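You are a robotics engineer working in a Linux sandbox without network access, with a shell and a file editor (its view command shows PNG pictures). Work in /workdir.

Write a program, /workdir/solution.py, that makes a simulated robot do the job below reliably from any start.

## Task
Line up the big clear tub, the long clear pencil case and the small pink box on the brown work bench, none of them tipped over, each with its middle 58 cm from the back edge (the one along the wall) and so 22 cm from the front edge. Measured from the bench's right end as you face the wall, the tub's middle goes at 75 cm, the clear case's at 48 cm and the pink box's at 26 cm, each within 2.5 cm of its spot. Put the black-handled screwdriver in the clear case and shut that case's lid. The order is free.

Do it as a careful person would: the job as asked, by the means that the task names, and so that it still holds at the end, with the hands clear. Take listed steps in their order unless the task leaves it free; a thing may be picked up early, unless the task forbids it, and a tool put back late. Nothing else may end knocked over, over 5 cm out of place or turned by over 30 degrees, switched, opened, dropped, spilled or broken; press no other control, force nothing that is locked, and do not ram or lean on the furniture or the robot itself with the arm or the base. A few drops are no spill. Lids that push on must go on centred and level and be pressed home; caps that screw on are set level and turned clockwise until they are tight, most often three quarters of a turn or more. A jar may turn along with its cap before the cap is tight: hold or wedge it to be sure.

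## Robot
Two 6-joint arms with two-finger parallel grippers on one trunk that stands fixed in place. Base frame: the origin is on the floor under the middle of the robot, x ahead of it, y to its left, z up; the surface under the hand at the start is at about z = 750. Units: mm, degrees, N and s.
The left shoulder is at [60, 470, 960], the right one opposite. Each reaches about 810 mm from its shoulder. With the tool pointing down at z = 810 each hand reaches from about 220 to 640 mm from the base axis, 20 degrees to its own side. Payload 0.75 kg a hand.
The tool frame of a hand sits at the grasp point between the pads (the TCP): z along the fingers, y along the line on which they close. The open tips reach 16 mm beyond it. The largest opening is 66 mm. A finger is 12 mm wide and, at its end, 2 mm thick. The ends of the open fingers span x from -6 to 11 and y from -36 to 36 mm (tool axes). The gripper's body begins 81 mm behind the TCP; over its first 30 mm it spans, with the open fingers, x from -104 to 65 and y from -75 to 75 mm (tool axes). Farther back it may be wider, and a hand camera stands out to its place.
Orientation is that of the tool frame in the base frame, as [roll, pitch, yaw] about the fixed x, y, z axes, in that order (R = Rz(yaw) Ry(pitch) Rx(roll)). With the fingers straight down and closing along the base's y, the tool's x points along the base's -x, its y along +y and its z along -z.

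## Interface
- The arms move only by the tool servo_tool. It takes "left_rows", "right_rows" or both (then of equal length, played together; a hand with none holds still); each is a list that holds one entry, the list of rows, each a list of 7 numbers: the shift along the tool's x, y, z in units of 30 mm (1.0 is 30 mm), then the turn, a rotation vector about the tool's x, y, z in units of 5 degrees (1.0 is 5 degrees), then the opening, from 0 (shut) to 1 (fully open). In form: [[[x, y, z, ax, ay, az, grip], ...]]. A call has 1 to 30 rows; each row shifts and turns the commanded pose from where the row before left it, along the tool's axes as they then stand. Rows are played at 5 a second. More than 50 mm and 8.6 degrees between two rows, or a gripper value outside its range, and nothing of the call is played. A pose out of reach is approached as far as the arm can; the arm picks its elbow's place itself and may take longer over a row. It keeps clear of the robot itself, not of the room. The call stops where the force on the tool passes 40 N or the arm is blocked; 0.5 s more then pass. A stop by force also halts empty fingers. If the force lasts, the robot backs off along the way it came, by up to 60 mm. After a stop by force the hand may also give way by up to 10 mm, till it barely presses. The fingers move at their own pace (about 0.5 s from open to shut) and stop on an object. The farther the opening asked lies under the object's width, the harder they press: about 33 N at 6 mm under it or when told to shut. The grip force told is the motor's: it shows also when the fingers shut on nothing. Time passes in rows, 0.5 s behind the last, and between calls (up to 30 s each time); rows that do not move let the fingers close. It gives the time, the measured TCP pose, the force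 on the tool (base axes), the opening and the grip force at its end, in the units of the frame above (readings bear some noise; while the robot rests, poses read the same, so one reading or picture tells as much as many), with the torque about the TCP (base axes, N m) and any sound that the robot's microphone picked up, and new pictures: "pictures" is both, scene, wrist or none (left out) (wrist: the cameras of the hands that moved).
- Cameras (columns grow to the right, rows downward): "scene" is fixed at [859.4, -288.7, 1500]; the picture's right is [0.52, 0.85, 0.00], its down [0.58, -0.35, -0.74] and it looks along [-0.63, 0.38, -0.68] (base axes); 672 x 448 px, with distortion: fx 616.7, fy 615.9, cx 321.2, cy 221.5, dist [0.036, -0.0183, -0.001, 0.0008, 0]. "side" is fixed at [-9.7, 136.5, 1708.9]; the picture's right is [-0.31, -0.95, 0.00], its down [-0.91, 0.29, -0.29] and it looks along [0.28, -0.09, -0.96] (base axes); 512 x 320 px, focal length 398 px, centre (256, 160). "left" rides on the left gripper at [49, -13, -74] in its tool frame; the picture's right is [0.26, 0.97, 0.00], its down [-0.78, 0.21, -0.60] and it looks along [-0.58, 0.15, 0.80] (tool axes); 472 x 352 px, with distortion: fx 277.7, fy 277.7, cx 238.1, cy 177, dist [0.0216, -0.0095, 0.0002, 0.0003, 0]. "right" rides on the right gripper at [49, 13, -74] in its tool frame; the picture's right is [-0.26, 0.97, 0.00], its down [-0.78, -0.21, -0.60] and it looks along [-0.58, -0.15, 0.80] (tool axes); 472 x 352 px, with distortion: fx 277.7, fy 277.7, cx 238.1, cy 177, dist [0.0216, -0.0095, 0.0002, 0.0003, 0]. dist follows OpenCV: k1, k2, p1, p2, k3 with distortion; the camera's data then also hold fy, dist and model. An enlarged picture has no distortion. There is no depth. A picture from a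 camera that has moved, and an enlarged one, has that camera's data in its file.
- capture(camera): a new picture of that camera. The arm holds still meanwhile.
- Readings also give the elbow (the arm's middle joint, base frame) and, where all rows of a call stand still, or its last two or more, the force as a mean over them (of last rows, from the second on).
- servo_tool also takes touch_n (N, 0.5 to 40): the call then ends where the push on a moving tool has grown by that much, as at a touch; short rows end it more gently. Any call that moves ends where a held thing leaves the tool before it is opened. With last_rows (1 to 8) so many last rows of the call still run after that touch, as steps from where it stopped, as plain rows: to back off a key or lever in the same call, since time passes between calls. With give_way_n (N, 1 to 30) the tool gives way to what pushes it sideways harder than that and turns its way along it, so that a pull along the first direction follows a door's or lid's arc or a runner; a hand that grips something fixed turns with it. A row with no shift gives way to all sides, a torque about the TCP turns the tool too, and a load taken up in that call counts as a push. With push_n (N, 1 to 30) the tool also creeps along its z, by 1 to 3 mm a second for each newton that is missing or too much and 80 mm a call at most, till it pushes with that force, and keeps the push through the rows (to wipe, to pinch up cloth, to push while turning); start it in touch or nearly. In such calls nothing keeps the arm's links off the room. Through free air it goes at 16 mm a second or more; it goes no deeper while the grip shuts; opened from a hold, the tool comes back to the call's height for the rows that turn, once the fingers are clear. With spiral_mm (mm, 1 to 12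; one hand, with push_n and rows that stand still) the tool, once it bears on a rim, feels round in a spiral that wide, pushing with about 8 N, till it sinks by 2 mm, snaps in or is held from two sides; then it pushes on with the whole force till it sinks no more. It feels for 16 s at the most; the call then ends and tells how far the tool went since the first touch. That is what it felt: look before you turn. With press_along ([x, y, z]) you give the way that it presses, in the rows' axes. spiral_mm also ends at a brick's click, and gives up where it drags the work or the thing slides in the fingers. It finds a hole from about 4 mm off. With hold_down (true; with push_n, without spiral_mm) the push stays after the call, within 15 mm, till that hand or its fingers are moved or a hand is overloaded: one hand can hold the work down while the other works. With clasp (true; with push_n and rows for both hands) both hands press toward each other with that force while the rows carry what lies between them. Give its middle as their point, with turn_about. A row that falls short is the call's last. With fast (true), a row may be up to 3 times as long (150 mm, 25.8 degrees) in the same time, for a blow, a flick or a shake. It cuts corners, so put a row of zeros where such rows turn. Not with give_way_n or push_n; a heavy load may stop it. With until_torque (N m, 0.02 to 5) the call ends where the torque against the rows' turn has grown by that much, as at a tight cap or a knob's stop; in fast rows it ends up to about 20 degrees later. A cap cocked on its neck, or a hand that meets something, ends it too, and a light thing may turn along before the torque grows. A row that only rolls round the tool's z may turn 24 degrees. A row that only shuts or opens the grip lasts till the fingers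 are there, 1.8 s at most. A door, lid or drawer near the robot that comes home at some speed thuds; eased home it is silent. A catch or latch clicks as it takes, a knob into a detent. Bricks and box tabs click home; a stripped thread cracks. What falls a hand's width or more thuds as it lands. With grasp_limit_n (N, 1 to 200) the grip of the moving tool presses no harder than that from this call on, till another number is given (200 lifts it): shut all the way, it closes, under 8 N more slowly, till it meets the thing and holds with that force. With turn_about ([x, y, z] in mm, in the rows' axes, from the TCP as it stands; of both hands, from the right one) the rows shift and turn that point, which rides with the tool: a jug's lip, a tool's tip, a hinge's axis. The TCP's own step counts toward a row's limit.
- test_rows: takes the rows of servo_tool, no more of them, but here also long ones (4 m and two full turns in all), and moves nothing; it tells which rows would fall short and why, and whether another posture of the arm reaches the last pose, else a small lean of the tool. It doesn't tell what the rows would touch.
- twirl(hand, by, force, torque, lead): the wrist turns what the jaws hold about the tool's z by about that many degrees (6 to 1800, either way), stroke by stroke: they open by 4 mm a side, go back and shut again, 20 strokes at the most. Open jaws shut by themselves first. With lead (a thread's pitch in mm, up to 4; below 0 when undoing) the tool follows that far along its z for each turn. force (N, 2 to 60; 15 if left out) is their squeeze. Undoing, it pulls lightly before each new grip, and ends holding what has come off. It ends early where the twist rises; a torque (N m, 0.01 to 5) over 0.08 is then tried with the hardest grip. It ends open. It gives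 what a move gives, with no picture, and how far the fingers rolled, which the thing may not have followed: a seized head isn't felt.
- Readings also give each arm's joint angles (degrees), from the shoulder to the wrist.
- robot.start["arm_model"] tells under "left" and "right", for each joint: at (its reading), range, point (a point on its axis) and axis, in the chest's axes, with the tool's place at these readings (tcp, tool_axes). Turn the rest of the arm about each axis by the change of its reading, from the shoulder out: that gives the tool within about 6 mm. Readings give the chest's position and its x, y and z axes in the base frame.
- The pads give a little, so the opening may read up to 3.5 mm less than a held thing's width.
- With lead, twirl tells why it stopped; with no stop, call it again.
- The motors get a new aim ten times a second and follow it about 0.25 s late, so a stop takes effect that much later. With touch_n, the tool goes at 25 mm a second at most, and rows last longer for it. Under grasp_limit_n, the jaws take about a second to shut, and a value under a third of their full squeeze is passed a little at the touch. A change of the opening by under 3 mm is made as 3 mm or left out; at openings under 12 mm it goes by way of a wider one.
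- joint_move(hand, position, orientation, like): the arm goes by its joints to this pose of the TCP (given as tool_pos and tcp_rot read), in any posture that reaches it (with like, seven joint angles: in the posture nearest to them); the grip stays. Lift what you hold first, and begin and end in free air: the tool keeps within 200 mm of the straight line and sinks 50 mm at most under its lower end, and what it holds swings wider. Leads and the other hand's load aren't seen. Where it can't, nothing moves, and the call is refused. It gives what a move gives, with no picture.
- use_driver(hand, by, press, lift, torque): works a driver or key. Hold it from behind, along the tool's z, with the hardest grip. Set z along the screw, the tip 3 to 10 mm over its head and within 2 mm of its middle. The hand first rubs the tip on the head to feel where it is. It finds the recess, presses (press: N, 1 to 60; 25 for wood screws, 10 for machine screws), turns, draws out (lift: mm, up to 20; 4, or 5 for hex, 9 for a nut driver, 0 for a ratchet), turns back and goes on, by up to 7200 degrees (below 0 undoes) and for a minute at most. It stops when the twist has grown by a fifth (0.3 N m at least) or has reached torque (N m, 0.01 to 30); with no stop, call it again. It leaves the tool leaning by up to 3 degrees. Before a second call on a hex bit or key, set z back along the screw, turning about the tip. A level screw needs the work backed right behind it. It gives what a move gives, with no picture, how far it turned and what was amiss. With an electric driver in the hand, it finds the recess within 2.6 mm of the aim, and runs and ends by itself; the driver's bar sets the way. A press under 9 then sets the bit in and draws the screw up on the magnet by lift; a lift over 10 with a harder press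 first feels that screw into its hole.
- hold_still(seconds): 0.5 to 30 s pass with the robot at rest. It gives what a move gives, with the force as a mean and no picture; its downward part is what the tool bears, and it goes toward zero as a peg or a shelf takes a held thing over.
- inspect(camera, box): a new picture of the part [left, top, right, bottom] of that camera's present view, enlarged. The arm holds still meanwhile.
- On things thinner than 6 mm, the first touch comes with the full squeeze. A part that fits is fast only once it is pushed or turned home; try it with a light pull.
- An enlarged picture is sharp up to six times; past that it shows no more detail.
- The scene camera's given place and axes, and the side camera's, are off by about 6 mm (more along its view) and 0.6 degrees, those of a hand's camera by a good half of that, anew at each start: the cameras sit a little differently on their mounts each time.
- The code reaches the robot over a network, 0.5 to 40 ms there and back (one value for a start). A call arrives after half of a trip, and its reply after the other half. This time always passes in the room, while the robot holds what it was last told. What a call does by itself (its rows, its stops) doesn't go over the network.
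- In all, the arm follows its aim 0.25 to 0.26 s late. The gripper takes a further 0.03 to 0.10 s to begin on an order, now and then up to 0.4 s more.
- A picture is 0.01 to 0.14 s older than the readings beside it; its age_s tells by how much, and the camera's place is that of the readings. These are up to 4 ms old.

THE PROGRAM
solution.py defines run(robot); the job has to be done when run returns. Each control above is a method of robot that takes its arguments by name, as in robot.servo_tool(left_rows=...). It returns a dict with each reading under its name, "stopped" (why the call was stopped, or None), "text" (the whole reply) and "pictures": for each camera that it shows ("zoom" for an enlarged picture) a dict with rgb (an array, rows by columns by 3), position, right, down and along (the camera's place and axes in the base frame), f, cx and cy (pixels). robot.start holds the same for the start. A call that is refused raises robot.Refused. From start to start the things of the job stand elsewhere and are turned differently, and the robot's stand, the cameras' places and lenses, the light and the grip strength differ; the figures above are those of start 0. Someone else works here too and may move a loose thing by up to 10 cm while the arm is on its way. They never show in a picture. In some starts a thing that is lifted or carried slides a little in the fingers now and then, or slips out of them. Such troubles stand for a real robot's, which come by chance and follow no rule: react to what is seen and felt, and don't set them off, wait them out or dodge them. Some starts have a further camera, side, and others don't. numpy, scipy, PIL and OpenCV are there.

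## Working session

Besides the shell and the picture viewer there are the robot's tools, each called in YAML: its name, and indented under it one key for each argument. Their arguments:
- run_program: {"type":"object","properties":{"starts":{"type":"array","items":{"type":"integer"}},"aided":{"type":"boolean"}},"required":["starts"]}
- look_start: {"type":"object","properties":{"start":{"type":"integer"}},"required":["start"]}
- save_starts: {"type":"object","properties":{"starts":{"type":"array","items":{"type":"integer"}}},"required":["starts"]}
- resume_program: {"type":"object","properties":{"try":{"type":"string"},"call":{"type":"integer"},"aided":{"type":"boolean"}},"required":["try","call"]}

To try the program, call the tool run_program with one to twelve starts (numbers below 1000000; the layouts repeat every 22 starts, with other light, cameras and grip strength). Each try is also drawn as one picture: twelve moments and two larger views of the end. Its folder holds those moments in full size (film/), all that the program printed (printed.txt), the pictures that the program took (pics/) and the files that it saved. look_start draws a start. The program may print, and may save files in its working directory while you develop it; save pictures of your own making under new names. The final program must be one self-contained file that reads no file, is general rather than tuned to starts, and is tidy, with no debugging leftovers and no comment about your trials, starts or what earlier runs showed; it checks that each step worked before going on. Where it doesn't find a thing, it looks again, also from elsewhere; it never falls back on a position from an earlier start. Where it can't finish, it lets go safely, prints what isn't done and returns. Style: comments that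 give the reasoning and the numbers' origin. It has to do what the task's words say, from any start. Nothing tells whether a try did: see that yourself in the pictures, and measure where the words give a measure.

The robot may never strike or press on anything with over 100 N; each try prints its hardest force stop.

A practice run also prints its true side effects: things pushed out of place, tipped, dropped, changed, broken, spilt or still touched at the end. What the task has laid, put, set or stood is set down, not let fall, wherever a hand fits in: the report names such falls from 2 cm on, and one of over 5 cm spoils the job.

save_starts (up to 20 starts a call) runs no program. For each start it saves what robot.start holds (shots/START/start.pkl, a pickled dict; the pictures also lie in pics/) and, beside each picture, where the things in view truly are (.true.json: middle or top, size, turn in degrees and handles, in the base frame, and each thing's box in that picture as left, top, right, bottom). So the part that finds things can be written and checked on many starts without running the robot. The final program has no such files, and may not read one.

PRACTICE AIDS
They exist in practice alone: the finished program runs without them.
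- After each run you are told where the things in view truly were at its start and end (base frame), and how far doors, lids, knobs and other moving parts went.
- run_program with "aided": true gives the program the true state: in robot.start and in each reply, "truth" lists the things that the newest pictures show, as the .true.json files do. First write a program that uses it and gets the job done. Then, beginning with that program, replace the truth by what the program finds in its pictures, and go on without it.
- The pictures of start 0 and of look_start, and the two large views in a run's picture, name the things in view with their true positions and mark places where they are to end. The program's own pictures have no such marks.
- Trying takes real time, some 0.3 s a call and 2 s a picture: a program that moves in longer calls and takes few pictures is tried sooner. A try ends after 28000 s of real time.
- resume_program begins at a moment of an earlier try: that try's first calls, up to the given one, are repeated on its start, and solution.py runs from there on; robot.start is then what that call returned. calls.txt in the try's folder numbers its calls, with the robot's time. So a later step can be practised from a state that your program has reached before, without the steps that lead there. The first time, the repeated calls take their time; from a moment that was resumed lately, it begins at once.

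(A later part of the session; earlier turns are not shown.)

```bash
cd /workdir; cat dev/p3_arm.py
```

```text
# ---------------------------------------------------------------- the arms

TRAVEL_Z = 915   # TCP height for crossing: the tub's rim (854), the tips (16), the arm's lag and a margin
WIDE = 66


def attitude(heading, tilt=0, lean=0):
    """The tool's axes. With all zero the fingers point down and close along y. `tilt` swings the tips
    toward the heading; `lean` rolls the hand about the heading."""
    return Rotation.from_euler("ZXY", [heading, lean, -tilt], degrees=True).as_matrix() @ np.diag([-1.0, 1, -1])


@dataclass
class Stance:
    """A pose of the tool."""
    position: np.ndarray
    axes: np.ndarray

    @classmethod
    def of_tips(cls, tips, *angles):
        return cls(tips - attitude(*angles) @ TIP, attitude(*angles))

    def shifted(self, x=0, y=0, z=0):
        return Stance(self.position + [x, y, z], self.axes)

    def backed(self, distance):
        return Stance(self.position - distance * self.axes[:, 2], self.axes)

    def carry(self, points):
        return points @ self.axes.T + self.position


class Arm:
    def __init__(self, robot, world, name):
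        self.robot, self.world, self.name = robot, world, name
        self.side = 1 if name == "left" else -1
        self.shoulder = np.array([60.0, 470 * self.side, 960])
        self.reply, self.opening = robot.start, WIDE
        self.pick_height = None   # of the TCP when it took what it carries
        self.last_look = self.here()
        # The camera in the tool frame, as described; calibrate() finds how it truly sits.
        self.mount = Stance(np.array([49.0, -13 * self.side, -74]), picture_axes(dict(
            right=[0.256 * self.side, 0.967, 0], down=[-0.775, 0.205 * self.side, -0.597],
            along=[-0.578, 0.153 * self.side, 0.802])))
        self.mount_error = NO_ERROR

    def reading(self, key):
        return np.array(self.reply[f"{self.name}_{key}"], float)

    def here(self):
        """The tool's true pose: the reading, corrected by the hand's error."""
        error = self.world[self.name]
        axes = Rotation.from_euler("xyz", self.reading("tcp_rot"), degrees=True).as_matrix()
        return Stance(self.reading("tool_pos") + error[3:], turn(error[:3]) @ axes)

    # -- reach (lengths from the arm's model: upper arm 305, forearm 297, wrist to TCP 200)

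    def to_wrist(self, stance):
        return stance.backed(200).position - self.shoulder

    def strain(self, stance):
        """0 for an easy posture, 1 or more near a stretched elbow, a joint limit or a straight wrist."""
        wrist = self.to_wrist(stance)
        span = np.linalg.norm(wrist)
        slope = np.arcsin(wrist[2] / span) - np.arccos(np.clip((span ** 2 + 297 ** 2 - 305 ** 2) / (594 * span), -1, 1))
        forearm = Rotation.from_euler("ZY", [np.arctan2(wrist[1], wrist[0]), np.pi / 2 - slope]).as_matrix()
        local = forearm.T @ stance.axes
        pitch = np.degrees(np.arccos(np.clip(local[2, 2], -1, 1)))
        swivel, roll = np.degrees([np.arctan2(local[1, 2], local[0, 2]), np.arctan2(local[2, 1], -local[2, 0])])
        return max(0, (span - 555) / 40, (35 - pitch) / 20, (pitch - 108) / 15, (abs(roll) - 140) / 22,
                   (abs(swivel) - 50) / 25)

    def within_reach(self, stance, span=580):
        """The stance, drawn toward the shoulder as far as is needed to keep the elbow bent."""
        wrist = self.to_wrist(stance)
        room = np.sqrt(span ** 2 - wrist[2] ** 2) / np.linalg.norm(wrist[:2])
        return stance.shifted(*(wrist[:2] * min(0, room - 1)))

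    # -- moving

    def angles(self, stance):
        """Heading, lean and tilt. The heading is taken round the arm's own direction, so that turning
        from one heading to another never runs the wrist's roll into its stop."""
        angles = Rotation.from_matrix(stance.axes @ np.diag([-1.0, 1, -1])).as_euler("ZXY", degrees=True)
        wrist = self.to_wrist(stance)
        outward = np.degrees(np.arctan2(wrist[1], wrist[0]))
        return np.r_[outward + wrap(angles[0] - outward), angles[1:]]

    def rows(self, start, end, step, turn_step):
        first, last = self.angles(start), self.angles(end)
        shift = end.position - start.position
        count = int(max(np.linalg.norm(shift) / step, np.abs(last - first).sum() / turn_step)) + 1
        frames = Rotation.from_euler("ZXY", np.linspace(first, last, count + 1), degrees=True).as_matrix()
        frames = frames @ np.diag([-1.0, 1, -1])
        return [[*(a.T @ shift / count / 30).tolist(),
                 *(Rotation.from_matrix(a.T @ b).as_rotvec(degrees=True) / 5).tolist(), self.opening / WIDE]
                for a, b in zip(frames, frames[1:])]

    def can_follow(self, stances):
        """The robot's own verdict; it also knows its plate and the other arm."""
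        rows = [row for a, b in zip([self.here(), *stances], stances) for row in self.rows(a, b, 400, 60)]
        try:
            return "fall short" not in self.robot.test_rows(**{f"{self.name}_rows": [rows[:30]]})["text"]
        except self.robot.Refused:
            return False

    def play(self, rows):
        for i in range(0, len(rows), 30):
            self.reply = self.robot.servo_tool(**{f"{self.name}_rows": [rows[i:i + 30]]})
            if self.reply["stopped"]:
                raise StepFailed(f"the {self.name} arm was stopped: {self.reply['stopped']}")

    def move(self, stance, step=40, tries=1):
        """Rows add to the commanded pose, so sending what is missing again takes up the joints' friction."""
        for _ in range(tries):
            self.play(self.rows(self.here(), stance, step, 7))
            if np.linalg.norm(self.here().position - stance.position) < 3:
                break

    def glide(self, stance, step=12, press=14):
        """Follow a straight line in short calls, each aimed from where the hand has truly got to: after a
        reversal the soft joints lag by up to 25 mm, which would bend one long move. It ends short where
        something bears the hand with `press` N."""
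        start = self.here().position
        length = np.linalg.norm(stance.position - start)
        way = (stance.position - start) / max(length, 1e-6)
        for _ in range(int((length + 40) / step) + 2):
            done = (self.here().position - start) @ way
            if done > length - 2:
                break
            self.move(Stance(start + way * np.clip(done + step, 0, length), stance.axes), step=8)
            stuck = (self.here().position - start) @ way < done + min(step, length - done) / 3
            if stuck and way[2] < -0.5 and self.reading("contact_force")[2] > press:
                break

    def skim(self, stance):
        """Feel for the surface at the stance and stop about a millimetre over it. Vision gives the height
        only to 3 mm, and fingertips that rest on something stick to it when they shut."""
        self.glide(stance.shifted(z=9))
        stalls = 0
        for _ in range(10):
            height = self.here().position[2]
            if stalls == 2 or self.reading("contact_force")[2] > 12 or height < stance.position[2] - 7:
                break
            self.move(stance.shifted(z=height - stance.position[2] - 3))
            stalls = stalls + 1 if self.here().position[2] > height - 1.2 else 0
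        touch = self.here().position[2]
        for _ in range(16):   # the first steps up only unload the joints
            if self.here().position[2] > touch + 0.7:
                break
            self.move(self.here().shifted(z=2.5))

    def sweep(self, stance):
        """A level move with something in the fingers, in legs short enough to keep its height."""
        start = self.here()
        first, last = self.angles(start), self.angles(stance)
        legs = int(max(np.linalg.norm(stance.position - start.position) / 35, abs(last[0] - first[0]) / 20)) + 1
        for k in np.linspace(0, 1, legs + 1)[1:]:
            heading, lean, back = first + k * (last - first)
            position = start.position + k * (stance.position - start.position)
            self.move(Stance(np.r_[position[:2], stance.position[2]], attitude(heading, -back, lean)), step=12)
        self.move(stance, step=12)

    def rise(self):
        """Straight up, out of whatever the fingers stand in, and on to the height for crossing."""
        height = self.here().position[2]
        if height < BENCH_Z + 50:
            self.glide(self.here().shifted(z=BENCH_Z + 55 - height))
        for _ in range(3):
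            height = self.here().position[2]
            if height < TRAVEL_Z - 15:
                self.move(self.within_reach(self.here().shifted(z=TRAVEL_Z - height), 592))

    def lift_off(self):
        """Leave what the fingertips press on by swinging the whole arm up about its shoulder. In a straight
        lift the wrist would move while the shoulder still sticks, and drag the thing 10 mm along."""
        here = self.here()
        axis = np.cross(self.to_wrist(here), [0, 0, 1])
        swing = turn(7 * axis / np.linalg.norm(axis))
        self.move(Stance(self.shoulder + swing @ (here.position - self.shoulder), swing @ here.axes), step=20)
        self.rise()

    def travel(self, stance):
        self.rise()
        self.opening = WIDE
        if stance.position[2] < TRAVEL_Z:
            self.move(self.within_reach(stance.shifted(z=TRAVEL_Z - stance.position[2])), step=45)
        self.move(stance, step=45)

    def rest(self):
        """Beside the work, clear of the other arm."""
        stance = Stance(np.array([300.0, 470 * self.side, 1020]), attitude(0))
        if np.linalg.norm(self.here().position - stance.position) > 40:
            self.travel(stance)

    def grip(self, opening):
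        self.opening = opening
        self.play([[0, 0, 0, 0, 0, 0, opening / WIDE]])

    def release(self):
        """Open only a little, so that a finger inside a box pushes nothing."""
        self.pick_height = None
        self.grip(max(22, self.reading("finger_gap") + 11))

    # -- the hand's camera

    def capture(self):
        return self.robot.capture(camera=self.name)["pictures"][self.name]

    def finger_view(self, picture):
        """The picture in the tool frame (raised to the bench's height, where models stand)."""
        return View(self.name, picture, self.mount.position + [0, 0, BENCH_Z], self.mount.axes)

    def calibrate(self, pictures):
        """The camera sits some mm off on its mount; the outline of the open fingers tells by how much. In
        the brightest of several pictures only the fingers stay dark, and a floor hides their inner edges."""
        brightest = np.max([picture["rgb"].max(2, keepdims=True) for picture in pictures], 0)
        view = self.finger_view(dict(pictures[0], rgb=np.maximum(brightest, 65).repeat(3, 2)))
        view.usable[290:] = False   # further back the fingers are no plain wedges
        shape = fingers_shape(WIDE - 1.5, 70)   # blur widens what is dark
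        prior = np.diag(np.repeat([0.001, 0.25, 3], 3) ** 2)
        fits = [align(view, shape, np.r_[np.zeros(6), shift @ self.mount.axes], np.zeros(9), prior, (14, 9, 6, 4, 3, 3))
                for shift in np.array(list(product((-4, 0, 4), (-4, 0, 4), (-7, 0, 7))))]
        best = max(filter(None, fits), key=lambda fit: fit.score, default=None)
        if best and best.score > SEEN:
            self.mount_error = best.state[3:]

    def view(self, picture=None):
        picture = picture or self.capture()
        axes = picture_axes(picture).T @ self.mount.axes
        tool = Stance(picture["position"] - axes @ self.mount.position, axes)
        angle = np.degrees(Rotation.from_matrix(self.last_look.axes.T @ axes).magnitude())
        self.world.hand_moved(self.name, np.linalg.norm(tool.position - self.last_look.position), angle)
        self.last_look = tool
        view = View(self.name, picture, tool.carry(self.mount.position + self.mount_error[3:]),
                    self.mount.axes @ turn(self.mount_error[:3]).T @ axes.T, tool.position)
        own, mask = self.finger_view(picture), np.zeros(view.usable.shape, np.uint8)
        for hull in fingers_shape(self.reading("finger_gap"), 80).hulls:
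            corners = own.pixels(hull + [0, 0, BENCH_Z], self.mount_error)
            cv2.fillConvexPoly(mask, cv2.convexHull(np.int32(corners)), 1)
        view.hide(mask, 6)
        return view

    def watching(self, point, axes, distance):
        """The stance that has `point` in the free upper part of the picture, `distance` past the TCP."""
        offset = np.array([49 - 0.36 * (distance + 74), 0, distance])
        return self.within_reach(Stance(point - axes @ offset, axes))
```

```bash
cd /workdir; sed -n 1,300p dev/p4_job.py
```

```text
# ---------------------------------------------------------------- grips and their planning

@dataclass
class Grip:
    arm: Arm
    tips: np.ndarray   # where the fingertips go, in the thing's frame
    heading: float     # in the thing's frame
    tilt: float
    lean: float
    opening: float
    cost: float = 0

    def stance(self, pose, lean=None):
        lean = self.lean if lean is None else lean
        return Stance.of_tips(place(self.tips, pose), pose[2] + self.heading, self.tilt, lean)

    def kind(self):
        return self.arm.name, *self.tips[:2].round(), self.heading, self.tilt, self.lean


@dataclass
class Target:
    frame: str         # "bench" or "case": the target follows what is learnt about that thing
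    offset: tuple
    cost: float = 0


def tip_height(clearance, tilt):
    """A tilted fingertip, 12 mm wide, dips one corner."""
    return clearance + 6 * np.sin(np.radians(tilt))


def grips_for(name, arm):
    """The 66 mm opening cannot span a box, so the fingers pinch a wall, 4 mm over its 2 mm floor. Tilting
    adds reach; narrow openings and leaning are for tight places."""
    if name in BOXES:
        box = BOXES[name]
        for tilt in (0, 12, 24, 36):
            height = tip_height(6, tilt)
            for end, (opening, cost) in product((1, -1), ((36, 0), (24, 0.6))):
                tips = np.array([-tilt / 6, end * (box.half_y - 1), height])
                yield Grip(arm, tips, 0, tilt, 0, opening, cost + (tilt / 50) ** 2)
            tips = np.array([1 - box.half_x, 30 * arm.side, height])   # the front wall, beside its catch
            yield Grip(arm, tips, -90 * arm.side, tilt, 0, 32, 0.5 + (tilt / 50) ** 2)
    elif name == "tub":   # 27 mm down a wall, leaning with its slant of 11 degrees
        for wall, way, tilt in product(range(0, 360, 90), (1, -1), (0, 12, 24)):
            yield Grip(arm, turn([0, 0, wall]) @ [105.5, 0, 76], wall + 90 * way, tilt, 11 * way, 44, tilt / 100)
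    else:                 # the handle, near the centre of mass and with the tips below its axis
        styles = (0, 44, 0), (0, 32, 0.6), (14, 32, 1.5), (-14, 32, 1.5)
        for heading, tilt, (lean, opening, cost) in product((0, 180), (0, 10, 20, 27), styles):
            height = tip_height(opening / 2 * np.sin(np.radians(abs(lean))), tilt)
            yield Grip(arm, np.array([-20, 0, height]), heading, tilt, lean, opening, cost + tilt / 100)


def clearance(points, obstacles):
    return min(40, obstacles.query(points, distance_upper_bound=40)[0].min())


def gap(cloud, other):
    """The distance between two things, seen from above."""
    return cKDTree(cloud[:, :2]).query(other[::3, :2])[0].min()


def burden(arm, stance, hand, obstacles):
    """The cost of a stance; infinite if it is out of reach or if the hand would touch something."""
    strain = arm.strain(stance)
    room = clearance(stance.carry(hand), obstacles) if strain < 1 else 0
    return 2 * strain ** 2 + 2 * (max(0, 20 - room) / 16) ** 2 if room > 4 else np.inf


# ---------------------------------------------------------------- the job

# Of the task's 25 mm; the rest is for the error of the measurement. Dragging is less exact than carrying.
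GOOD_ENOUGH, GOOD_ENOUGH_SHUT = 9, 14
# A neighbour farther off than this cannot hinder a hand; only the tub reaches up to the gripper's body.
ELBOW_ROOM = {"tub": 100, "case": 50, "pink box": 50, "screwdriver": 35}
# Shifts from a thing's own place, nearest first; never toward the wall, where other things lie.
ASIDE = sorted(product(range(-120, 1, 20), range(-240, 241, 20)), key=lambda shift: np.hypot(*shift))
MOST_STEPS, MOST_TROUBLES = 40, 14
HANDS = {opening: hand_cloud(opening) for opening in (0, 24, 32, 36, 44)}


class Job:
    def __init__(self, robot):
        self.robot, self.world = robot, World()
        self.left, self.right = self.arms = [Arm(robot, self.world, name) for name in ("left", "right")]
        self.lid = LID_OPEN
        self.packed = False     # the screwdriver was seen in the case when the lid was pushed
        self.surveyed = False
        self.failed = Counter()     # kinds of grips that did not work
        self.no_way = Counter()     # steps for which no way was found

    # -- looking

    def alone(self, arm):
        for other in self.arms:
            if other is not arm:
                other.rest()

    def glance(self, names):
        """The fixed cameras. They may be hidden by an arm or dazzled, so what they miss goes to a hand."""
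        missed = set(names)
        for camera in ("scene", "side"):
            if camera in self.robot.start["pictures"]:
                view = View(camera, self.robot.capture(camera=camera)["pictures"][camera])
                self.world.sight_bench(view)
                missed -= {name for name in names if self.world.sight(view, name)}
        self.world.doubtful |= missed

    def survey(self):
        """Calibrate the hands' cameras, measure the bench and find the things."""
        world, tipped_back = self.world, attitude(0, -25)   # the cameras look 35 degrees ahead of the fingers
        self.left.rest()
        pictures = {arm.name: [self.robot.start["pictures"][arm.name]] for arm in self.arms}
        for arm, y in ((self.left, 200), (self.right, -300)):
            for x in (380, 440):
                arm.travel(Stance(np.array([x, y, 1000.0]), attitude(0)))
                pictures[arm.name].append(arm.capture())
            arm.calibrate(pictures[arm.name])
            arm.rest()
        for x, y in ((320, -390), (320, -270), (400, -470), (250, -560)):
            self.right.travel(Stance(np.array([x, y, 1060.0]), tipped_back))
            if world.sight_bench(self.right.view()):
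                break
        else:
            raise StepFailed("the bench's front right corner was not found")
        for x, y, height in ((60, 40, 150), (40, 10, 60)):   # the lower the look, the less the hand's tilt matters
            self.right.travel(Stance(place([x, y, height], world["bench"]), tipped_back))
            world.sight_bench(self.right.view())
        self.right.rest()
        self.glance(world.shapes)
        for height in (270, 150):
            self.left.travel(self.left.within_reach(Stance(place([70, 700, height], world["bench"]), attitude(0, -18))))
            world.sight_bench(self.left.view())
        self.surveyed = True

    def vantages(self, name):
        """Stances to look for a thing from: over its last place from several sides, then all over the bench."""
        world = self.world

        def over(point, distance, headings):
            choices = [(arm, arm.watching(point, attitude(heading * arm.side, tilt), distance), tilt)
                       for arm, heading, tilt in product(self.arms, headings, (-10, 0, 10, 20))]
            # Judged by how far reach has drawn the hand off its aim, and by the posture.
            return min(choices, key=lambda c: c[0].strain(c[1]) + abs(c[2]) / 100
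                       + np.linalg.norm(np.cross(point - c[1].position, c[1].axes[:, 2])) / 60)[:2]

        if name in world.found:
            middle = place([0, 0, 70 if name == "tub" else 15], world[name])
            for distance, headings in ((210 if name == "tub" else 170, (0, -25)), (260, (-50,)), (230, (20,))):
                yield over(middle, distance, headings)
            world.found.discard(name)
        for x, y in product((130, 330), (250, 500, 750, 950, 50)):
            yield over(place([x, y, 0], world["bench"]), 290, (0, -25))

    def find(self, name):
        for arm, stance in self.vantages(name):
            self.alone(arm)
            arm.travel(stance)
            if self.see(arm, name):
                return
        raise StepFailed(f"the {name} was not found")

    def see(self, arm, name):
        view = arm.view()
        if name == "case" and self.lid != LID_OPEN:
            self.read_lid(view)
        if not self.world.sight(view, name):
            return False
        self.world.sight_bench(view)   # an edge in the same picture measures the thing's place directly
        return True

    def set_lid(self, angle):
        self.lid, self.world.shapes["case"] = angle, BOXES["case"].shape(angle)

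    def read_lid(self, view):
        """Once the lid has been pushed, its angle is the one whose model fits best."""
        scores = {}
        for angle in (0, 20, 40, 60, 80, 100, LID_OPEN):
            shape = BOXES["case"].shape(angle)
            fits = self.world.fits(view, "case", shape, self.world.starts_near(view, "case", shape))
            scores[angle] = max((fit.evidence for fit in fits), default=0)
        if max(scores.values()) > SURE:
            self.set_lid(max(scores, key=scores.get))

    def stowed(self):
        """Whether both ends of the screwdriver lie inside the case's walls."""
        ends = [relative(beside(self.world["screwdriver"], x, 0), self.world["case"])[:2] for x in (-67, 67)]
        return bool(np.all(np.abs(ends) < [BOXES["case"].half_x, BOXES["case"].half_y]))

    # -- planning

    def obstacles(self, name):
        """Everything but this thing and what lies in it."""
        own = [name, "screwdriver"] if name == "case" and self.stowed() else [name]
        return cKDTree(np.vstack([self.world.cloud(other) for other in self.world.shapes if other not in own]))

    def pose_of(self, target):
        return beside(self.world[target.frame], *target.offset)

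    def release_stance(self, grip, target):
        """Into the case the hand leans 8 degrees away from the lid."""
        if target.frame == "bench":
            return grip.stance(self.pose_of(target))
        lean = -8 * np.sin(np.radians(target.offset[2] + grip.heading))
        return grip.stance(self.pose_of(target), lean)

    def free_places(self, name, shifts, zone=None):
        """The first few targets, at these shifts from a thing's own place, that lie on the bench, are free
        and leave elbow room to `zone`. The screwdriver's place is where both hands can take it."""
        world, obstacles = self.world, self.obstacles(name)
        if name == "screwdriver":
            x, y, _ = relative(np.array([300.0, 60, 0]), world["bench"])
            x, yaws = max(x, 90), (90, -90)
        else:
            yaw = world[name][2] - world["bench"][2]
            (x, y), yaws = SPOTS[name], [yaw - wrap(yaw, world.shapes[name].period)]
        targets = []
        for (dx, dy), yaw in product(shifts, yaws):
            target = Target("bench", (x + dx, y + dy, yaw), np.hypot(dx, dy) / 40)
            cloud = world.cloud(name, self.pose_of(target))
            if (place(world.shapes[name].cloud, target.offset).min() > 35 and clearance(cloud, obstacles) > 8
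                    and (zone is None or gap(cloud, zone) > ELBOW_ROOM[name] + 12)):
                targets.append(target)
            if len(targets) == 8:
                break
        return targets

    def plan(self, name, targets):
        """The cheapest grip and target that the arm can do and that have a clear way between them."""
        pose, obstacles, options = self.world[name], self.obstacles(name), []
        for grip in (grip for arm in self.arms for grip in grips_for(name, arm)):
            pick = grip.cost + self.failed[grip.kind()]
            pick += burden(grip.arm, grip.stance(pose), HANDS[grip.opening], obstacles)
            for target in targets if pick < np.inf else []:
                cost = pick + target.cost + burden(grip.arm, self.release_stance(grip, target), HANDS[24], obstacles)
                cost += abs(self.swing(grip, target, pose)) / 150
                if name == "tub":   # pulled by its leading wall, it does not swing round in the fingers
                    wall, way = grip.stance(pose).position[:2] - pose[:2], self.pose_of(target)[:2] - pose[:2]
                    cost -= 0.7 * wall @ way / (np.linalg.norm(wall) * np.linalg.norm(way) + 1)
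                if cost < np.inf:
                    options.append((cost, grip, target))
        refused, blocked = set(), 0
        for _, grip, target in sorted(options, key=lambda option: option[0]):
            if grip.kind() in refused:
                continue
            self.alone(grip.arm)
            pick = [grip.stance(pose).shifted(z=110), grip.stance(pose)]
            if not grip.arm.can_follow(pick):
                refused.add(grip.kind())
            elif grip.arm.can_follow([*pick, self.release_stance(grip, target)]) and self.route(name, grip, target):
                return grip, target
            elif (blocked := blocked + 1) == 20:
                break
        return None

    def swing(self, grip, target, pose):
        """The turn from `pose` to the target, the way round that the wrist allows."""
        return grip.arm.angles(self.release_stance(grip, target))[0] - grip.arm.angles(grip.stance(pose))[0]

    def route(self, name, grip, target):
        """A low way to the target, direct or by one waypoint, as (lift, poses). Low, because what slips
        from the fingers then has nowhere to fall: just off the bench, or just over a 20 mm wall."""
        world, arm, start = self.world, grip.arm, self.world[name]
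        end = np.r_[self.pose_of(target)[:2], start[2] + self.swing(grip, target, start)]
        obstacles = self.obstacles(name)
        hand = grip.stance(np.zeros(3)).carry(HANDS[0][::5]) - [0, 0, BENCH_Z]
        load = np.vstack([world.shapes[name].cloud[::3], hand])
        middle = (start + end) / 2
        detours = [np.r_[middle[:2] + shift, yaw] for shift in product(range(-120, 121, 30), repeat=2)
                   for yaw in (start[2], middle[2], end[2])]
        deepest = max(relative(pose, world["bench"])[0] for pose in (start, end, world.spot("case"))) + 10
        detours = [via for via in detours
                   if 70 < relative(via, world["bench"])[0] < deepest and arm.strain(grip.stance(via)) < 1]
        detours.sort(key=lambda via: np.linalg.norm(via - start) + np.linalg.norm(via - end))

        def room(pose, lift):
            return clearance(place(load + [0, 0, lift], pose), obstacles)

        for lift, margin in ((34, 12), (34, 7)) if name == "screwdriver" else ((10, 12), (10, 7), (28, 7)):
            needed = min(margin, room(start, lift) - 2, room(end, lift) - 2)   # its ends may be tighter
            for poses in [[start, end]] + [[start, via, end] for via in detours]:
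                if all(room(pose, lift) > needed for a, b in zip(poses, poses[1:])
                       for pose in np.linspace(b, a, int(np.abs(b - a).max() / 8) + 2)):
                    return lift, poses[1:]
        return None

    # -- handling

    def approach(self, name, grip):
        """Come down to a thing in three looks. The closer the look, the less the hand's error matters;
        and if the thing is no longer where the grip was planned for, the plan is void."""
        world, arm, planned = self.world, grip.arm, self.world[name]
        middle = place([0, 0, grip.tips[2]], planned)
        stance = grip.stance(planned)
        arm.travel(arm.watching((middle + stance.position) / 2, stance.axes, 190 if name == "tub" else 150))
        seen = self.see(arm, name)
        for height in (75, 45):
            change = relative(world[name], planned)
```

```bash
cd /workdir; sed -n 301,600p dev/p4_job.py; cat dev/hook.py; cat dev/sum.sh dev/tr.sh
```

```text
            if not seen or np.linalg.norm(change[:2]) > 25 or abs(change[2]) > 12:
                self.world.doubtful.add(name)
                raise StepFailed(f"the {name} is not where it was")
            arm.move(grip.stance(world[name]).shifted(z=height), step=25, tries=2)
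            before = world[name]
            seen = self.see(arm, name) and np.linalg.norm((world[name] - before)[:2]) < 15
        if not seen:
            self.world.doubtful.add(name)
            raise StepFailed(f"the {name} is not where it was")

    def take(self, name, grip):
        arm = grip.arm
        self.approach(name, grip)
        stance = grip.stance(self.world[name])
        self.world.doubtful.add(name)
        arm.opening = grip.opening
        arm.move(stance.shifted(z=32), step=15, tries=3)
        arm.skim(stance) if name == "screwdriver" else arm.glide(stance)
        short = arm.here().position[2] - stance.position[2]
        if short > 11:
            raise StepFailed(f"the fingers came down on something at the {name}")
        grip.tips = grip.tips + [0, 0, short]
        arm.grip(0)
        self.check_hold(name, arm)

    def check_hold(self, name, arm):
        """Empty fingers read 0; a wall is 2 mm thick (7 at the tub's rim) and the handle 17."""
        low, high = (10, 23) if name == "screwdriver" else (0.8, 12)
        if not low < arm.reading("finger_gap") < high:
            raise StepFailed(f"the {name} is not in the fingers")

    def bring(self, name, grip, target):
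        """With the thing in the fingers: off the bench, over to the target and down."""
        world, arm = self.world, grip.arm
        route = self.route(name, grip, target)
        if route is None:
            raise StepFailed(f"the way for the {name} is blocked")
        lift, poses = route
        arm.glide(grip.stance(world[name]).shifted(z=lift), step=10)
        for pose in poses[:-1]:
            self.check_hold(name, arm)
            arm.sweep(grip.stance(pose).shifted(z=lift))
        self.check_hold(name, arm)
        arm.sweep(self.release_stance(grip, target).shifted(z=lift))
        if target.frame == "case":   # it may have been moved meanwhile, and the hand's error has changed
            before = self.pose_of(target)
            if not self.see(arm, "case") or np.abs(self.pose_of(target) - before).max() > 20:
                world.doubtful.add("case")
                for pose in [*poses[-2::-1], world[name]]:
                    arm.sweep(grip.stance(pose).shifted(z=lift))
                raise StepFailed("the case is not where it was")
            arm.move(self.release_stance(grip, target).shifted(z=lift - 8), step=12, tries=2)
        self.check_hold(name, arm)
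        arm.glide(self.release_stance(grip, target).shifted(z=3 if target.frame == "case" else -1), step=10)

    def carry(self, name, targets):
        """Take a thing to the best of the targets. False, with nothing touched, if there is no way."""
        plan = self.plan(name, targets)
        if plan is None:
            return False
        (grip, target), world = plan, self.world
        arm = grip.arm
        cargo = relative(world["screwdriver"], world["case"]) if name == "case" and self.stowed() else None
        self.failed[grip.kind()] += 1   # taken back below; if it fails, another grip gets its turn
        self.take(name, grip)
        arm.pick_height = arm.here().position[2]
        try:
            self.bring(name, grip, target)
        finally:
            # Wherever the hand has got to is the best place to look for the thing.
            here = arm.here()
            yaw = arm.angles(here)[0] - grip.heading
            world.moved_to(name, beside(np.r_[here.carry(TIP)[:2], yaw], *-grip.tips[:2]))
            if cargo is not None:
                world.moved_to("screwdriver", beside(world["case"], *cargo))
        self.failed[grip.kind()] -= 1
        arm.release()
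        arm.rise()
        if target.frame == "case":
            world.doubtful.add("case")
        return True

    def make_room(self, name, *also):
        """Move aside the neighbour that crowds a thing most, where it is or at the poses in `also`."""
        world = self.world
        zone = np.vstack([world.cloud(name, pose) for pose in (world[name], *also)])
        fixed = {name, "screwdriver"} if name == "case" and self.stowed() else {name}
        if self.lid < 100:
            fixed |= {"case", "screwdriver"}
        room = {other: gap(world.cloud(other), zone) / ELBOW_ROOM[other] for other in world.shapes.keys() - fixed}
        return any(self.carry(other, self.free_places(other, ASIDE, zone))
                   for other in sorted(room, key=room.get) if room[other] < 1)

    def to_spot(self, name):
        if name == "case" and self.lid < 100:
            done = self.drag_case()
        else:
            done = self.carry(name, self.free_places(name, [(0, 0)]))
        return done or self.make_room(name, self.world.spot(name))

    def stow_screwdriver(self):
        """Along the middle of the case. If no hand can do that from where the screwdriver lies, it is first
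        laid down square in front of the robot, where both can."""
        if self.lid < 100:
            return False
        inside = [Target("case", (1, y, yaw), abs(y) / 30) for y in (0, -10, 10) for yaw in (90, -90)]
        aside = self.free_places("screwdriver", ASIDE)
        square = any(np.abs(relative(self.world["screwdriver"], self.pose_of(t))).max() < 20 for t in aside)
        return (self.carry("screwdriver", inside) or not square and self.carry("screwdriver", aside)
                or self.make_room("screwdriver") or self.make_room("case"))

    # -- the lid

    def lid_stance(self, arm, tilt, x, z):
        """The shut fingertips at (x, z) from the hinge, near the arm's own end of the case."""
        box, pose = BOXES["case"], self.world["case"]
        tips = place([box.half_x + x, 70 * arm.side, box.height + z], pose)
        return Stance.of_tips(tips, pose[2] - 15 * arm.side, tilt)

    def at_lid_edge(self, arm, tilt, angle, overlap, standoff=0):
        """The shut fingers against the free edge of the lid at that angle, their tips `overlap` below it.
        The wedge's face overhangs by the tilt and 12 degrees of its own."""
        x, _, z = turn([0, angle, 0]) @ [-2 * BOXES["case"].half_x, 0, 7]
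        return self.lid_stance(arm, tilt, x + 5 + overlap * np.tan(np.radians(tilt + 12)) + standoff, z - overlap)

    def plan_lid(self):
        """The holder is tilted toward the robot, so that the lid can come well over before it meets its fingers."""
        box, obstacles, options = BOXES["case"], self.obstacles("case"), []
        for (holder, pusher), tilt, opening in product((self.arms, self.arms[::-1]), (18, 26), (36, 24)):
            grip = Grip(holder, np.array([-11, holder.side * (box.half_y - 1), tip_height(6, 24)]), 0, 24, 0, opening)
            cost = burden(holder, grip.stance(self.world["case"]), HANDS[opening], obstacles)
            cost += burden(pusher, self.at_lid_edge(pusher, tilt, LID_OPEN, 17, 10), HANDS[0], obstacles)
            options.append((cost + tilt / 100 + 0.5 * (pusher is self.left) + 0.6 * (opening < 36), grip, pusher, tilt))
        return min(options, key=lambda option: option[0])

    def shut_lid(self):
        if not (self.packed and self.lid <= 60 or self.stowed()):
            return False
        cost, grip, pusher, tilt = self.plan_lid()
        if cost == np.inf:
            return self.make_room("case")
        world, holder, upright = self.world, grip.arm, self.lid > 60
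        self.packed = True
        self.alone(holder if upright else pusher)
        if upright:
            self.take("case", grip)
        pusher.travel(pusher.watching(place([0, 50 * pusher.side, 15], world["case"]),
                                      self.lid_stance(pusher, tilt, 0, 0).axes, 140))
        seen = self.see(pusher, "case")
        world.doubtful.add("case")
        if not seen:
            raise StepFailed("the case is not where it was")
        pusher.opening = 0
        if upright:
            # The fingers follow the edge's arc: pushed level, the rising edge would jam under their overhang.
            behind = self.at_lid_edge(pusher, tilt, LID_OPEN, 17, 10)
            pusher.move(behind.shifted(z=55), tries=2)
            pusher.glide(behind, step=20)
            self.set_lid(60)
            for angle, overlap in ((100, 14), (85, 13), (70, 13), (55, 13)):
                pusher.glide(self.at_lid_edge(pusher, tilt, angle, overlap), step=14)
            holder.release()
            holder.glide(holder.here().shifted(*turn([0, 0, world["case"][2]]) @ [-2, 0, 26]), step=10)
            holder.glide(holder.here().shifted(*turn([0, 0, world["case"][2]]) @ [-15, 30 * holder.side, 20]), step=20)
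            holder.rest()
        else:
            pusher.move(self.lid_stance(pusher, tilt, -20, 90), tries=2)
        # From here on the push is mostly downward, which also holds the case on the bench.
        pusher.glide(self.lid_stance(pusher, tilt, -30, 28), step=9)
        pusher.glide(self.lid_stance(pusher, tilt, -37, 3), step=9, press=10)
        self.set_lid(0)
        pusher.lift_off()
        return True

    def drag_case(self):
        """A shut case has no wall to pinch; it is drawn along under the fingertips, which grip its lid
        better than it grips the bench."""
        world, obstacles = self.world, self.obstacles("case")
        ends = world["case"], np.r_[world.spot("case")[:2], world["case"][2]]
        grips = [Grip(arm, np.array([-2, 0, 20.0]), -25 * arm.side, tilt, 0, 0)
                 for arm, tilt in product(self.arms, (10, 20, 30))]
        costs = [grip.tilt / 100 + sum(burden(grip.arm, grip.stance(end), HANDS[0], obstacles) for end in ends)
                 for grip in grips]
        if min(costs) == np.inf:
            return False
        grip = grips[np.argmin(costs)]
        arm = grip.arm
        self.alone(arm)
        self.approach("case", grip)
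        world.doubtful.add("case")
        arm.grip(0)
        arm.glide(grip.stance(world["case"]), step=9, press=10)
        way = (ends[1] - world["case"])[:2]
        goal = arm.here().position[:2] + way
        for _ in range(14):   # level steps only: a step down would add to the pressure each time
            rest = goal - arm.here().position[:2]
            if np.linalg.norm(rest) < 3:
                break
            arm.move(arm.here().shifted(*rest * min(1, 15 / np.linalg.norm(rest))), step=8)
        world.moved_to("case", ends[1])
        arm.move(arm.here().shifted(*way * -9 / np.linalg.norm(way)))   # only slackens the joints
        arm.lift_off()
        return True

    # -- the whole

    def missing(self):
        """The steps still to do, in the order that suits best: the case is moved while it is open, and
        its ends are held for the lid before its neighbours close in."""
        world, steps = self.world, []
        if world.miss("case") > (GOOD_ENOUGH if self.lid > 60 else GOOD_ENOUGH_SHUT):
            steps.append(("the case is not on its spot", lambda: self.to_spot("case")))
        if not (self.stowed() or self.packed and self.lid <= 60):
            # It goes first if the case, on its spot, would crowd it.
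            room = gap(world.cloud("screwdriver"), world.cloud("case", world.spot("case")))
            steps.insert(0 if room < ELBOW_ROOM["case"] + 15 else 1,
                         ("the screwdriver is not in the case", self.stow_screwdriver))
        if self.lid > 0:
            steps.insert(0 if self.lid < 100 else 2, ("the case is not shut", self.shut_lid))
        for name in ("pink box", "tub"):
            if world.miss(name) > GOOD_ENOUGH:
                steps.append((f"the {name} is not on its spot", lambda name=name: self.to_spot(name)))
        return steps

    def let_go(self, and_rest=False):
        """Set down whatever is still held, and leave upward."""
        for arm in self.arms:
            try:
                if arm.opening == 0 and arm.reading("finger_gap") > 0.8:
                    if arm.pick_height:
                        arm.glide(arm.here().shifted(z=arm.pick_height - arm.here().position[2]), step=10)
                    arm.release()
                arm.rest() if and_rest else arm.rise()
            except (StepFailed, self.robot.Refused) as trouble:
                print("Trouble:", trouble)

    def next_step(self):
        """Look at what is in doubt, then do the first missing step. False at the end."""
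        if not self.surveyed:
            self.survey()
        for name in self.unseen():
            self.find(name)
        if not self.missing():
            for arm in self.arms:
                arm.rest()
            self.glance(SPOTS)
            for name in self.unseen():
                self.find(name)
        for what, step in self.missing():
            if self.no_way[what] < 2:
                if not step():   # perhaps something is not where it is thought to be
                    self.no_way[what] += 1
                    self.world.doubtful |= set(self.world.shapes)
                return True
        return False

    def unseen(self):
        hidden = ["screwdriver"] * (self.packed and self.lid <= 60)
        return [name for name in self.world.shapes if name in self.world.doubtful and name not in hidden]


def run(robot):
    job = Job(robot)
    troubles = 0
    for _ in range(MOST_STEPS):
        try:
            if not job.next_step():
                break
        except (StepFailed, robot.Refused) as trouble:
            print("Trouble:", trouble)
            job.let_go()
            troubles += 1
            if troubles == MOST_TROUBLES:
                break
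    job.let_go(and_rest=True)
    if job.unseen():
        print("Not done, or not known to be; not found:", ", ".join(job.unseen()))
    else:
        print("Not done: " + "; ".join(what for what, _ in job.missing()) if job.missing() else "Done.")
# development wrapper: logs; the truth is only printed, never handed to the program
import sys,time,pickle,traceback,numpy as np
sys.path.insert(0,'/workdir/dev')
import sol
NM={'case':'clear pencil case','pink box':'pink box','tub':'storage tub','screwdriver':'screwdriver'}
SPY=[]
class Proxy:
    def __init__(s,r,hide=()):
        s.tr=open('trace.txt','w'); s.r=r; s.Refused=r.Refused; s.T={}; s.fresh=set(); s.n=0; s.t=0; s.start=dict(r.start); s.upd(r.start)
        s.start['pictures']={k:v for k,v in r.start['pictures'].items() if k not in hide}
    def upd(s,r):
        if r.get('truth'): s.fresh={t['name'] for t in r['truth']}
        for t in r.get('truth',[]): s.T[t['name']+('_top' if 'top' in t else '')]=t
        s.t=r.get('t',s.t)
        x=r.get('text','')
        for l in x.split('\n'):
            if 'heard' in l or ('short' in l and 'left_tool_pos' in r): print(f'      [{s.n}]',l[:150])
        return r
    def __getattr__(s,k):
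        def f(**kw):
            s.n+=1; r=s.upd(getattr(s.r,k)(**kw))
            if k=='servo_tool':
                h='left' if 'left_rows' in kw else 'right'; rows=np.array(kw[h+'_rows'][0]); fr=sys._getframe(1); st=[]
                while fr and len(st)<6:
                    if fr.f_code.co_filename.endswith('sol.py') and fr.f_code.co_name not in('play','move','run','next_step','<lambda>','<genexpr>'): st.append(fr.f_code.co_name)
                    fr=fr.f_back
                spy=''
                if SPY and set(st)&set(SPY) and not set(st)&{'take','approach','travel','rise'}:
                    s.upd(s.r.capture(camera='scene')); spy=f" case{I(s.pose('case')-s.pose('bench')-[220,480,0])} lid {s.T['clear pencil case lid']['now']:.0f} "
                print(s.n,h[0],f'{len(rows)}r',I(np.linalg.norm(rows[:,:3].sum(0))*30),'pos',*I(r[h+'_tool_pos']),'rot',*I(r[h+'_tcp_rot']),'F',*I(r[h+'_contact_force']),'gap',r[h+'_finger_gap'],'STOP' if r['stopped'] else spy,'<'.join(st[:3]),file=s.tr,flush=True)
            return r
        return f
    def pose(s,n):
        if n=='bench':
            if 'work bench_top' not in s.T: return None
            b=s.T['work bench_top']['top']; return np.array([b[0]-400,b[1]-660,0])
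        if NM[n] not in s.T: return None
        t=s.T[NM[n]]; return np.array([*t['centre'][:2],t['yaw']+(90 if n in sol.BOXES else 0)])
def I(a): return np.round(a).astype(int).tolist()
def install(P,LOG):
    W=sol.World; last={}
    bf=W.fits
    def fits(s,view,name,shape,starts):
        F=list(bf(s,view,name,shape,starts)); last['f']=max(F,key=lambda f:f.evidence,default=None); return F
    W.fits=fits
    ab=W.absorb
    def absorb(s,name,cam,fit): last['f']=fit; ab(s,name,cam,fit)
    W.absorb=absorb
    vi=sol.View.__init__
    def init(s,camera,picture,*a,**k): vi(s,camera,picture,*a,**k); s.picture=picture
    sol.View.__init__=init
    def note(s,view,name,ok,t0,pr):
        f=last.pop('f',None); t=P.pose(name); d=None if t is None else s[name]-t
        if d is not None: d[2]=sol.wrap(d[2],90 if name=='tub' else 360)
        print(f"    {P.n} {view.camera[:5]} {name[:6]} {'ok' if ok else 'NO'}",f and f'{f.score:.2f} e{f.evidence:.2f}','' if d is None else f'd{I(d)}','' if t is None or name=='bench' or NM[name] in P.fresh else 'stale',f'{time.time()-t0:.0f}s' if time.time()-t0>4 else '')
        LOG.append(dict(n=P.n,shape=s.shapes.get(name),name=name,ok=ok,camera=view.camera,picture=view.picture,eye=view.eye,axes=view.axes,pivot=view.pivot,usable=np.packbits(view.usable),truth=t,fresh=name=='bench' or NM[name] in P.fresh,
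                        lid=P.T.get('clear pencil case lid',{}).get('now'),state=f and f.state,score=f and f.score,prior=pr))
    si=W.sight
    def sight(s,view,name,*a,**k):
        t0=time.time(); pr=(s.prior(name,view.camera)[1:],name in s.found); ok=si(s,view,name,*a,**k); note(s,view,name,ok,t0,pr); return ok
    W.sight=sight
    sb=W.sight_bench
    def sight_bench(s,view):
        t0=time.time(); pr=(s.prior('bench',view.camera)[1:],'bench' in s.found); ok=sb(s,view)
        if ok or sys._getframe(1).f_code.co_name!='see': note(s,view,'bench',ok,t0,pr)
        return ok
    W.sight_bench=sight_bench
    def trace(cls,k,fmt):
        g=getattr(cls,k)
        def f(s,*a,**kw):
            t0=time.time(); r=g(s,*a,**kw); print(f'{P.n} t={P.t:.0f} {k}',fmt(s,a,r),f'{time.time()-t0:.0f}s' if k=='plan' else ''); sys.stdout.flush(); return r
        setattr(cls,k,f)
    G=lambda g:f'{g.arm.name} tips{I(g.tips)} h{g.heading} t{g.tilt} l{g.lean} o{g.opening}'
    trace(sol.Job,'plan',lambda s,a,r:(a[0],r and (G(r[0]),r[1].frame,I(r[1].offset))))
    trace(sol.Job,'take',lambda s,a,r:(a[0],G(a[1]),'gap',float(a[1].arm.reading('finger_gap')),'off',I(a[1].arm.here().position-a[1].stance(s.world[a[0]]).position),'Fz',I(a[1].arm.reading('contact_force')[2])))
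    trace(sol.Job,'read_lid',lambda s,a,r:(s.lid,P.T.get('clear pencil case lid',{}).get('now')))
    trace(sol.Job,'shut_lid',lambda s,a,r:r); trace(sol.Job,'drag_case',lambda s,a,r:r)
    trace(sol.Arm,'calibrate',lambda s,a,r:s.mount_error.round(1))
def main(robot,hide=(),body=None,troubles=None,spy=()):
    SPY[:]=spy
    if troubles: sol.MOST_TROUBLES=troubles
    out=sys.stdout; sys.stdout=open('out.txt','w'); P=Proxy(robot,hide); LOG=[]; install(P,LOG); t0=time.time()
    try: (body or sol.run)(P)
    except Exception: traceback.print_exc(file=sys.stdout); print('CRASH',file=out)
    try:
        b=P.pose('bench'); print('END',{n[:4]:I(P.pose(n)[:2]-b[:2]-sol.SPOTS[n]) for n in sol.SPOTS},'sd',I(sol.relative(P.pose('screwdriver'),P.pose('case'))),'lid',P.T['clear pencil case lid']['now'],P.T['pink box lid']['now'])
    except Exception: pass
    print('real',round(time.time()-t0),'calls',P.n); sys.stdout.flush()
    pickle.dump(LOG,open('log.pkl','wb')); sys.stdout=out
# summary of a batch: sh dev/sum.sh 016
for d in /workdir/runs/$1_*; do echo "== $(basename $d)"; grep -v -E '^    [0-9]+ .* ok |calibrate|^[0-9]+ t=[0-9]+ take|shut_lid True|heard: thud|read_lid \(0, -?0\.|plan .*(right|left) tips.* t0 l-?[0-9]+ o[0-9]+., .bench., \[220' $d/out.txt | sed 's/ (the readings.*//; s/ t=[0-9]*//; s/[(),'"'"']//g; s/out of reach approached as far as the arm can//' | cut -c1-120 | head -${2:-24}; done
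# tr.sh run from to
awk -v a=$2 -v b=$3 '$1>=a && $1<=b' /workdir/runs/$1/trace.txt | sed 's/<carry.*//; s/ gap//; s/pos //; s/<shut_lid/<SL/' | cut -c1-100
```

```bash
cd /workdir; cat runs/020_start19/out.txt | cut -c1-130 | head -150; cat dev/vl.py
```

```text
5 t=5 calibrate [ 0.1 -0.  -0.1 -0.6  1.2  1.7] 
10 t=10 calibrate [ 0.1 -0.1 -0.2 -1.8  0.9 -0.7] 
    13 right bench ok 0.68 e0.59 d[6, -22, 2]  
    16 right bench ok 0.74 e0.55 d[0, -17, 1]  
    20 right bench ok 0.72 e0.51 d[-1, -11, 1]  
    23 scene bench ok 0.77 e0.74 d[0, -13, 1]  
    23 scene case ok 0.64 e0.64 d[1, -2, 2]  11s
    23 scene pink b ok 0.76 e0.76 d[4, -5, 2]  12s
    23 scene tub ok 0.89 e0.81 d[0, 2, 1]  
    23 scene screwd ok 0.71 e0.71 d[-2, 1, 1]  5s
    24 side bench ok 0.73 e0.61 d[0, -11, 1]  
    24 side case NO 0.45 e0.47 d[2, -1, 1]  
    24 side pink b ok 0.67 e0.67 d[3, -3, 1]  
    24 side tub ok 0.91 e0.91 d[-1, 3, 1]  
    24 side screwd ok 0.86 e0.86 d[-2, 3, 1]  
    26 left bench ok 0.68 e0.53 d[0, -10, 0]  
    29 left bench ok 0.65 e0.49 d[0, -10, 0]  
    33 right case ok 0.81 e0.75 d[0, 6, 1]  6s
    35 right pink b ok 0.82 e0.82 d[2, 2, 1]  10s
    38 left tub ok 0.89 e0.67 d[0, 5, 1]  
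    40 left screwd ok 0.73 e0.66 d[-1, 3, 0]  
42 t=65 plan ('case', ('left tips[-4, 96, 8] h0 t24 l0 o36', 'bench', [220, 480, 0])) 3s
    45 left case ok 0.84 e0.77 d[-1, 1, 1]  
    48 left case ok 0.79 e0.56 d[-1, 0, 1]  
    51 left case ok 0.80 e0.58 d[-1, 0, 1]  
56 t=83 take ('case', 'left tips[-4, 96, 8] h0 t24 l0 o36', 'gap', 1.9, 'off', [1, 0, 0], 'Fz', 6) 
    76 right case ok 0.90 e0.85 d[-6, 6, 0]  6s
79 t=112 plan ('case', ('left tips[-4, 96, 8] h0 t24 l0 o36', 'bench', [220, 480, 0])) 9s
    82 left case ok 0.83 e0.79 d[-3, 4, 1]  
    85 left case ok 0.78 e0.57 d[-3, 3, 0]  
    88 left case ok 0.79 e0.57 d[-3, 2, 0]  
93 t=129 take ('case', 'left tips[-4, 96, 10] h0 t24 l0 o36', 'gap', 2.0, 'off', [2, -3, 0], 'Fz', 4) 
    112 right case ok 0.89 e0.81 d[-4, 3, 1]  4s
117 t=156 plan ('screwdriver', ('left tips[-20, 0, 7] h0 t27 l14 o32', 'case', [1, 0, -90])) 7s
    120 left screwd ok 0.81 e0.81 d[-1, 3, 0]  
    120 left bench ok 0.49 e0.45 d[0, -13, 0]  
    123 left screwd ok 0.84 e0.67 d[-2, 2, -1]  
    126 left screwd ok 0.73 e0.64 d[-5, 12, 0]  
Trouble: the screwdriver is not in the fingers
    145 left screwd ok 0.68 e0.68 d[3, -2, -2]  
148 t=192 plan ('screwdriver', ('right tips[-20, 0, 2] h0 t20 l0 o44', 'case', [1, 10, 90])) 5s
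    151 right screwd ok 0.81 e0.81 d[1, 10, 0]  
    151 right bench ok 0.70 e0.52 d[0, -14, 0]  
    154 right screwd ok 0.84 e0.72 d[-1, 9, 0]  
    154 right bench ok 0.68 e0.50 d[0, -14, 0]  
    157 right screwd ok 0.79 e0.72 d[-1, 8, 0]  
    157 right bench ok 0.66 e0.50 d[0, -14, 0]  
180 t=224 take ('screwdriver', 'right tips[-20, 0, 5] h0 t20 l0 o44', 'gap', 17.6, 'off', [-5, -7, 0], 'Fz', -1) 
    195 right case ok 0.78 e0.55 d[-2, 2, 2]  
    211 right case ok 0.90 e0.85 d[1, 7, 2]  
    213 right screwd ok 0.74 e0.74 d[3, 6, 2]  
    217 left case ok 0.84 e0.78 d[-1, 4, 2]  
    220 left case ok 0.75 e0.55 d[-1, 3, 1]  
    223 left case ok 0.78 e0.58 d[-1, 2, 1]  
228 t=282 take ('case', 'left tips[-11, 96, 8] h0 t24 l0 o36', 'gap', 1.9, 'off', [1, 0, 0], 'Fz', 6) 
    231 right case ok 0.65 e0.65 d[-2, 2, 1]  
      [261] heard: thud
264 t=322 shut_lid True 
266 t=324 read_lid (0, -0.0) 
    266 right case ok 0.96 e0.93 d[7, 2, 3]  
268 t=324 plan ('pink box', ('right tips[0, 51, 6] h0 t0 l0 o36', 'bench', [220, 260, 0])) 2s
    271 right pink b ok 0.87 e0.87 d[5, 1, 3]  
    274 right pink b ok 0.86 e0.79 d[6, 2, 3]  
    277 right pink b ok 0.83 e0.74 d[6, 3, 3]  
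282 t=342 take ('pink box', 'right tips[0, 51, 7] h0 t0 l0 o36', 'gap', 1.9, 'off', [2, 2, -1], 'Fz', 7) 
    302 right pink b ok 0.87 e0.87 d[2, -2, 3]  
305 t=365 plan ('tub', ('left tips[-106, 0, 76] h270 t0 l11 o44', 'bench', [220, 750, 0])) 5s
    307 left tub ok 0.83 e0.65 d[-1, 3, 1]  
    307 left bench ok 0.64 e0.55 d[-1, -13, 0]  
    310 left tub ok 0.83 e0.62 d[0, 2, 0]  
    313 left tub ok 0.82 e0.60 d[-1, 2, 0]  
318 t=380 take ('tub', 'left tips[-106, 0, 76] h270 t0 l11 o44', 'gap', 2.8, 'off', [1, 1, -1], 'Fz', 10) 
    334 left tub ok 0.89 e0.73 d[-2, 1, 0]  
    336 scene bench ok 0.75 e0.72 d[-2, -13, 0]  
    336 scene case ok 0.90 e0.90 d[4, 0, 2]  
    336 scene pink b ok 0.78 e0.78 d[3, -2, 3]  
    336 scene tub ok 0.78 e0.78 d[-1, 1, 1]  
    337 side bench ok 0.74 e0.62 d[0, -12, 0]  
    337 side case ok 0.89 e0.89 d[3, 0, 1]  
    337 side pink b ok 0.83 e0.83 d[2, -2, 2]  
    337 side tub ok 0.94 e0.94 d[-1, 1, 1]  
Done.
END {'case': [-16, -15], 'pink': [-10, -13], 'tub': [-2, -16]} sd [6, 11, 91] lid -0.0 115.0
real 685 calls 337
# view logged sightings: vl.py run n1 n2 ... (or NO)
from data import *
d=glob.glob(f'/workdir/runs/{sys.argv[1]}')[0]; L=pickle.load(open(d+'/log.pkl','rb')); ims=[]; W=sol.World()
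for e in L:
    if not(str(e['n']) in sys.argv[2:] or f"{e['n']}{e['name'][0]}" in sys.argv[2:] or('NO' in sys.argv and not e['ok'])): continue
    v=sol.View(e['camera'],e['picture'],e['eye'],e['axes'],e['pivot'])
    im=cv2.convertScaleAbs(e['picture']['rgb'][:,:,::-1].copy(),alpha=1.3)
    u=np.unpackbits(e['usable'])[:v.usable.size].reshape(v.usable.shape).astype(bool); im[~u]=im[~u]//2+np.uint8([50,0,0])
    sh=sol.bench_shape() if e['name']=='bench' else e.get('shape') or W.shapes[e['name']]
    for st,col in((e['prior'][0][0],(0,255,255)),(e['state'],(0,255,0))):
        if st is not None:
            for q in sol.outline(v,sh,st[:3],st[3:])[2]:
                if abs(q).max()<2000: cv2.circle(im,tuple(np.int32(q.round())),1,col,-1)
    cv2.putText(im,f"{e['n']} {e['camera']} {e['name']} {e['ok']} {e['score'] or 0:.2f}",(3,14),0,.5,(255,255,0),1); ims.append(im)
cv2.imwrite('/tmp/a.png',tile(ims[:9],min(3,len(ims))))
```

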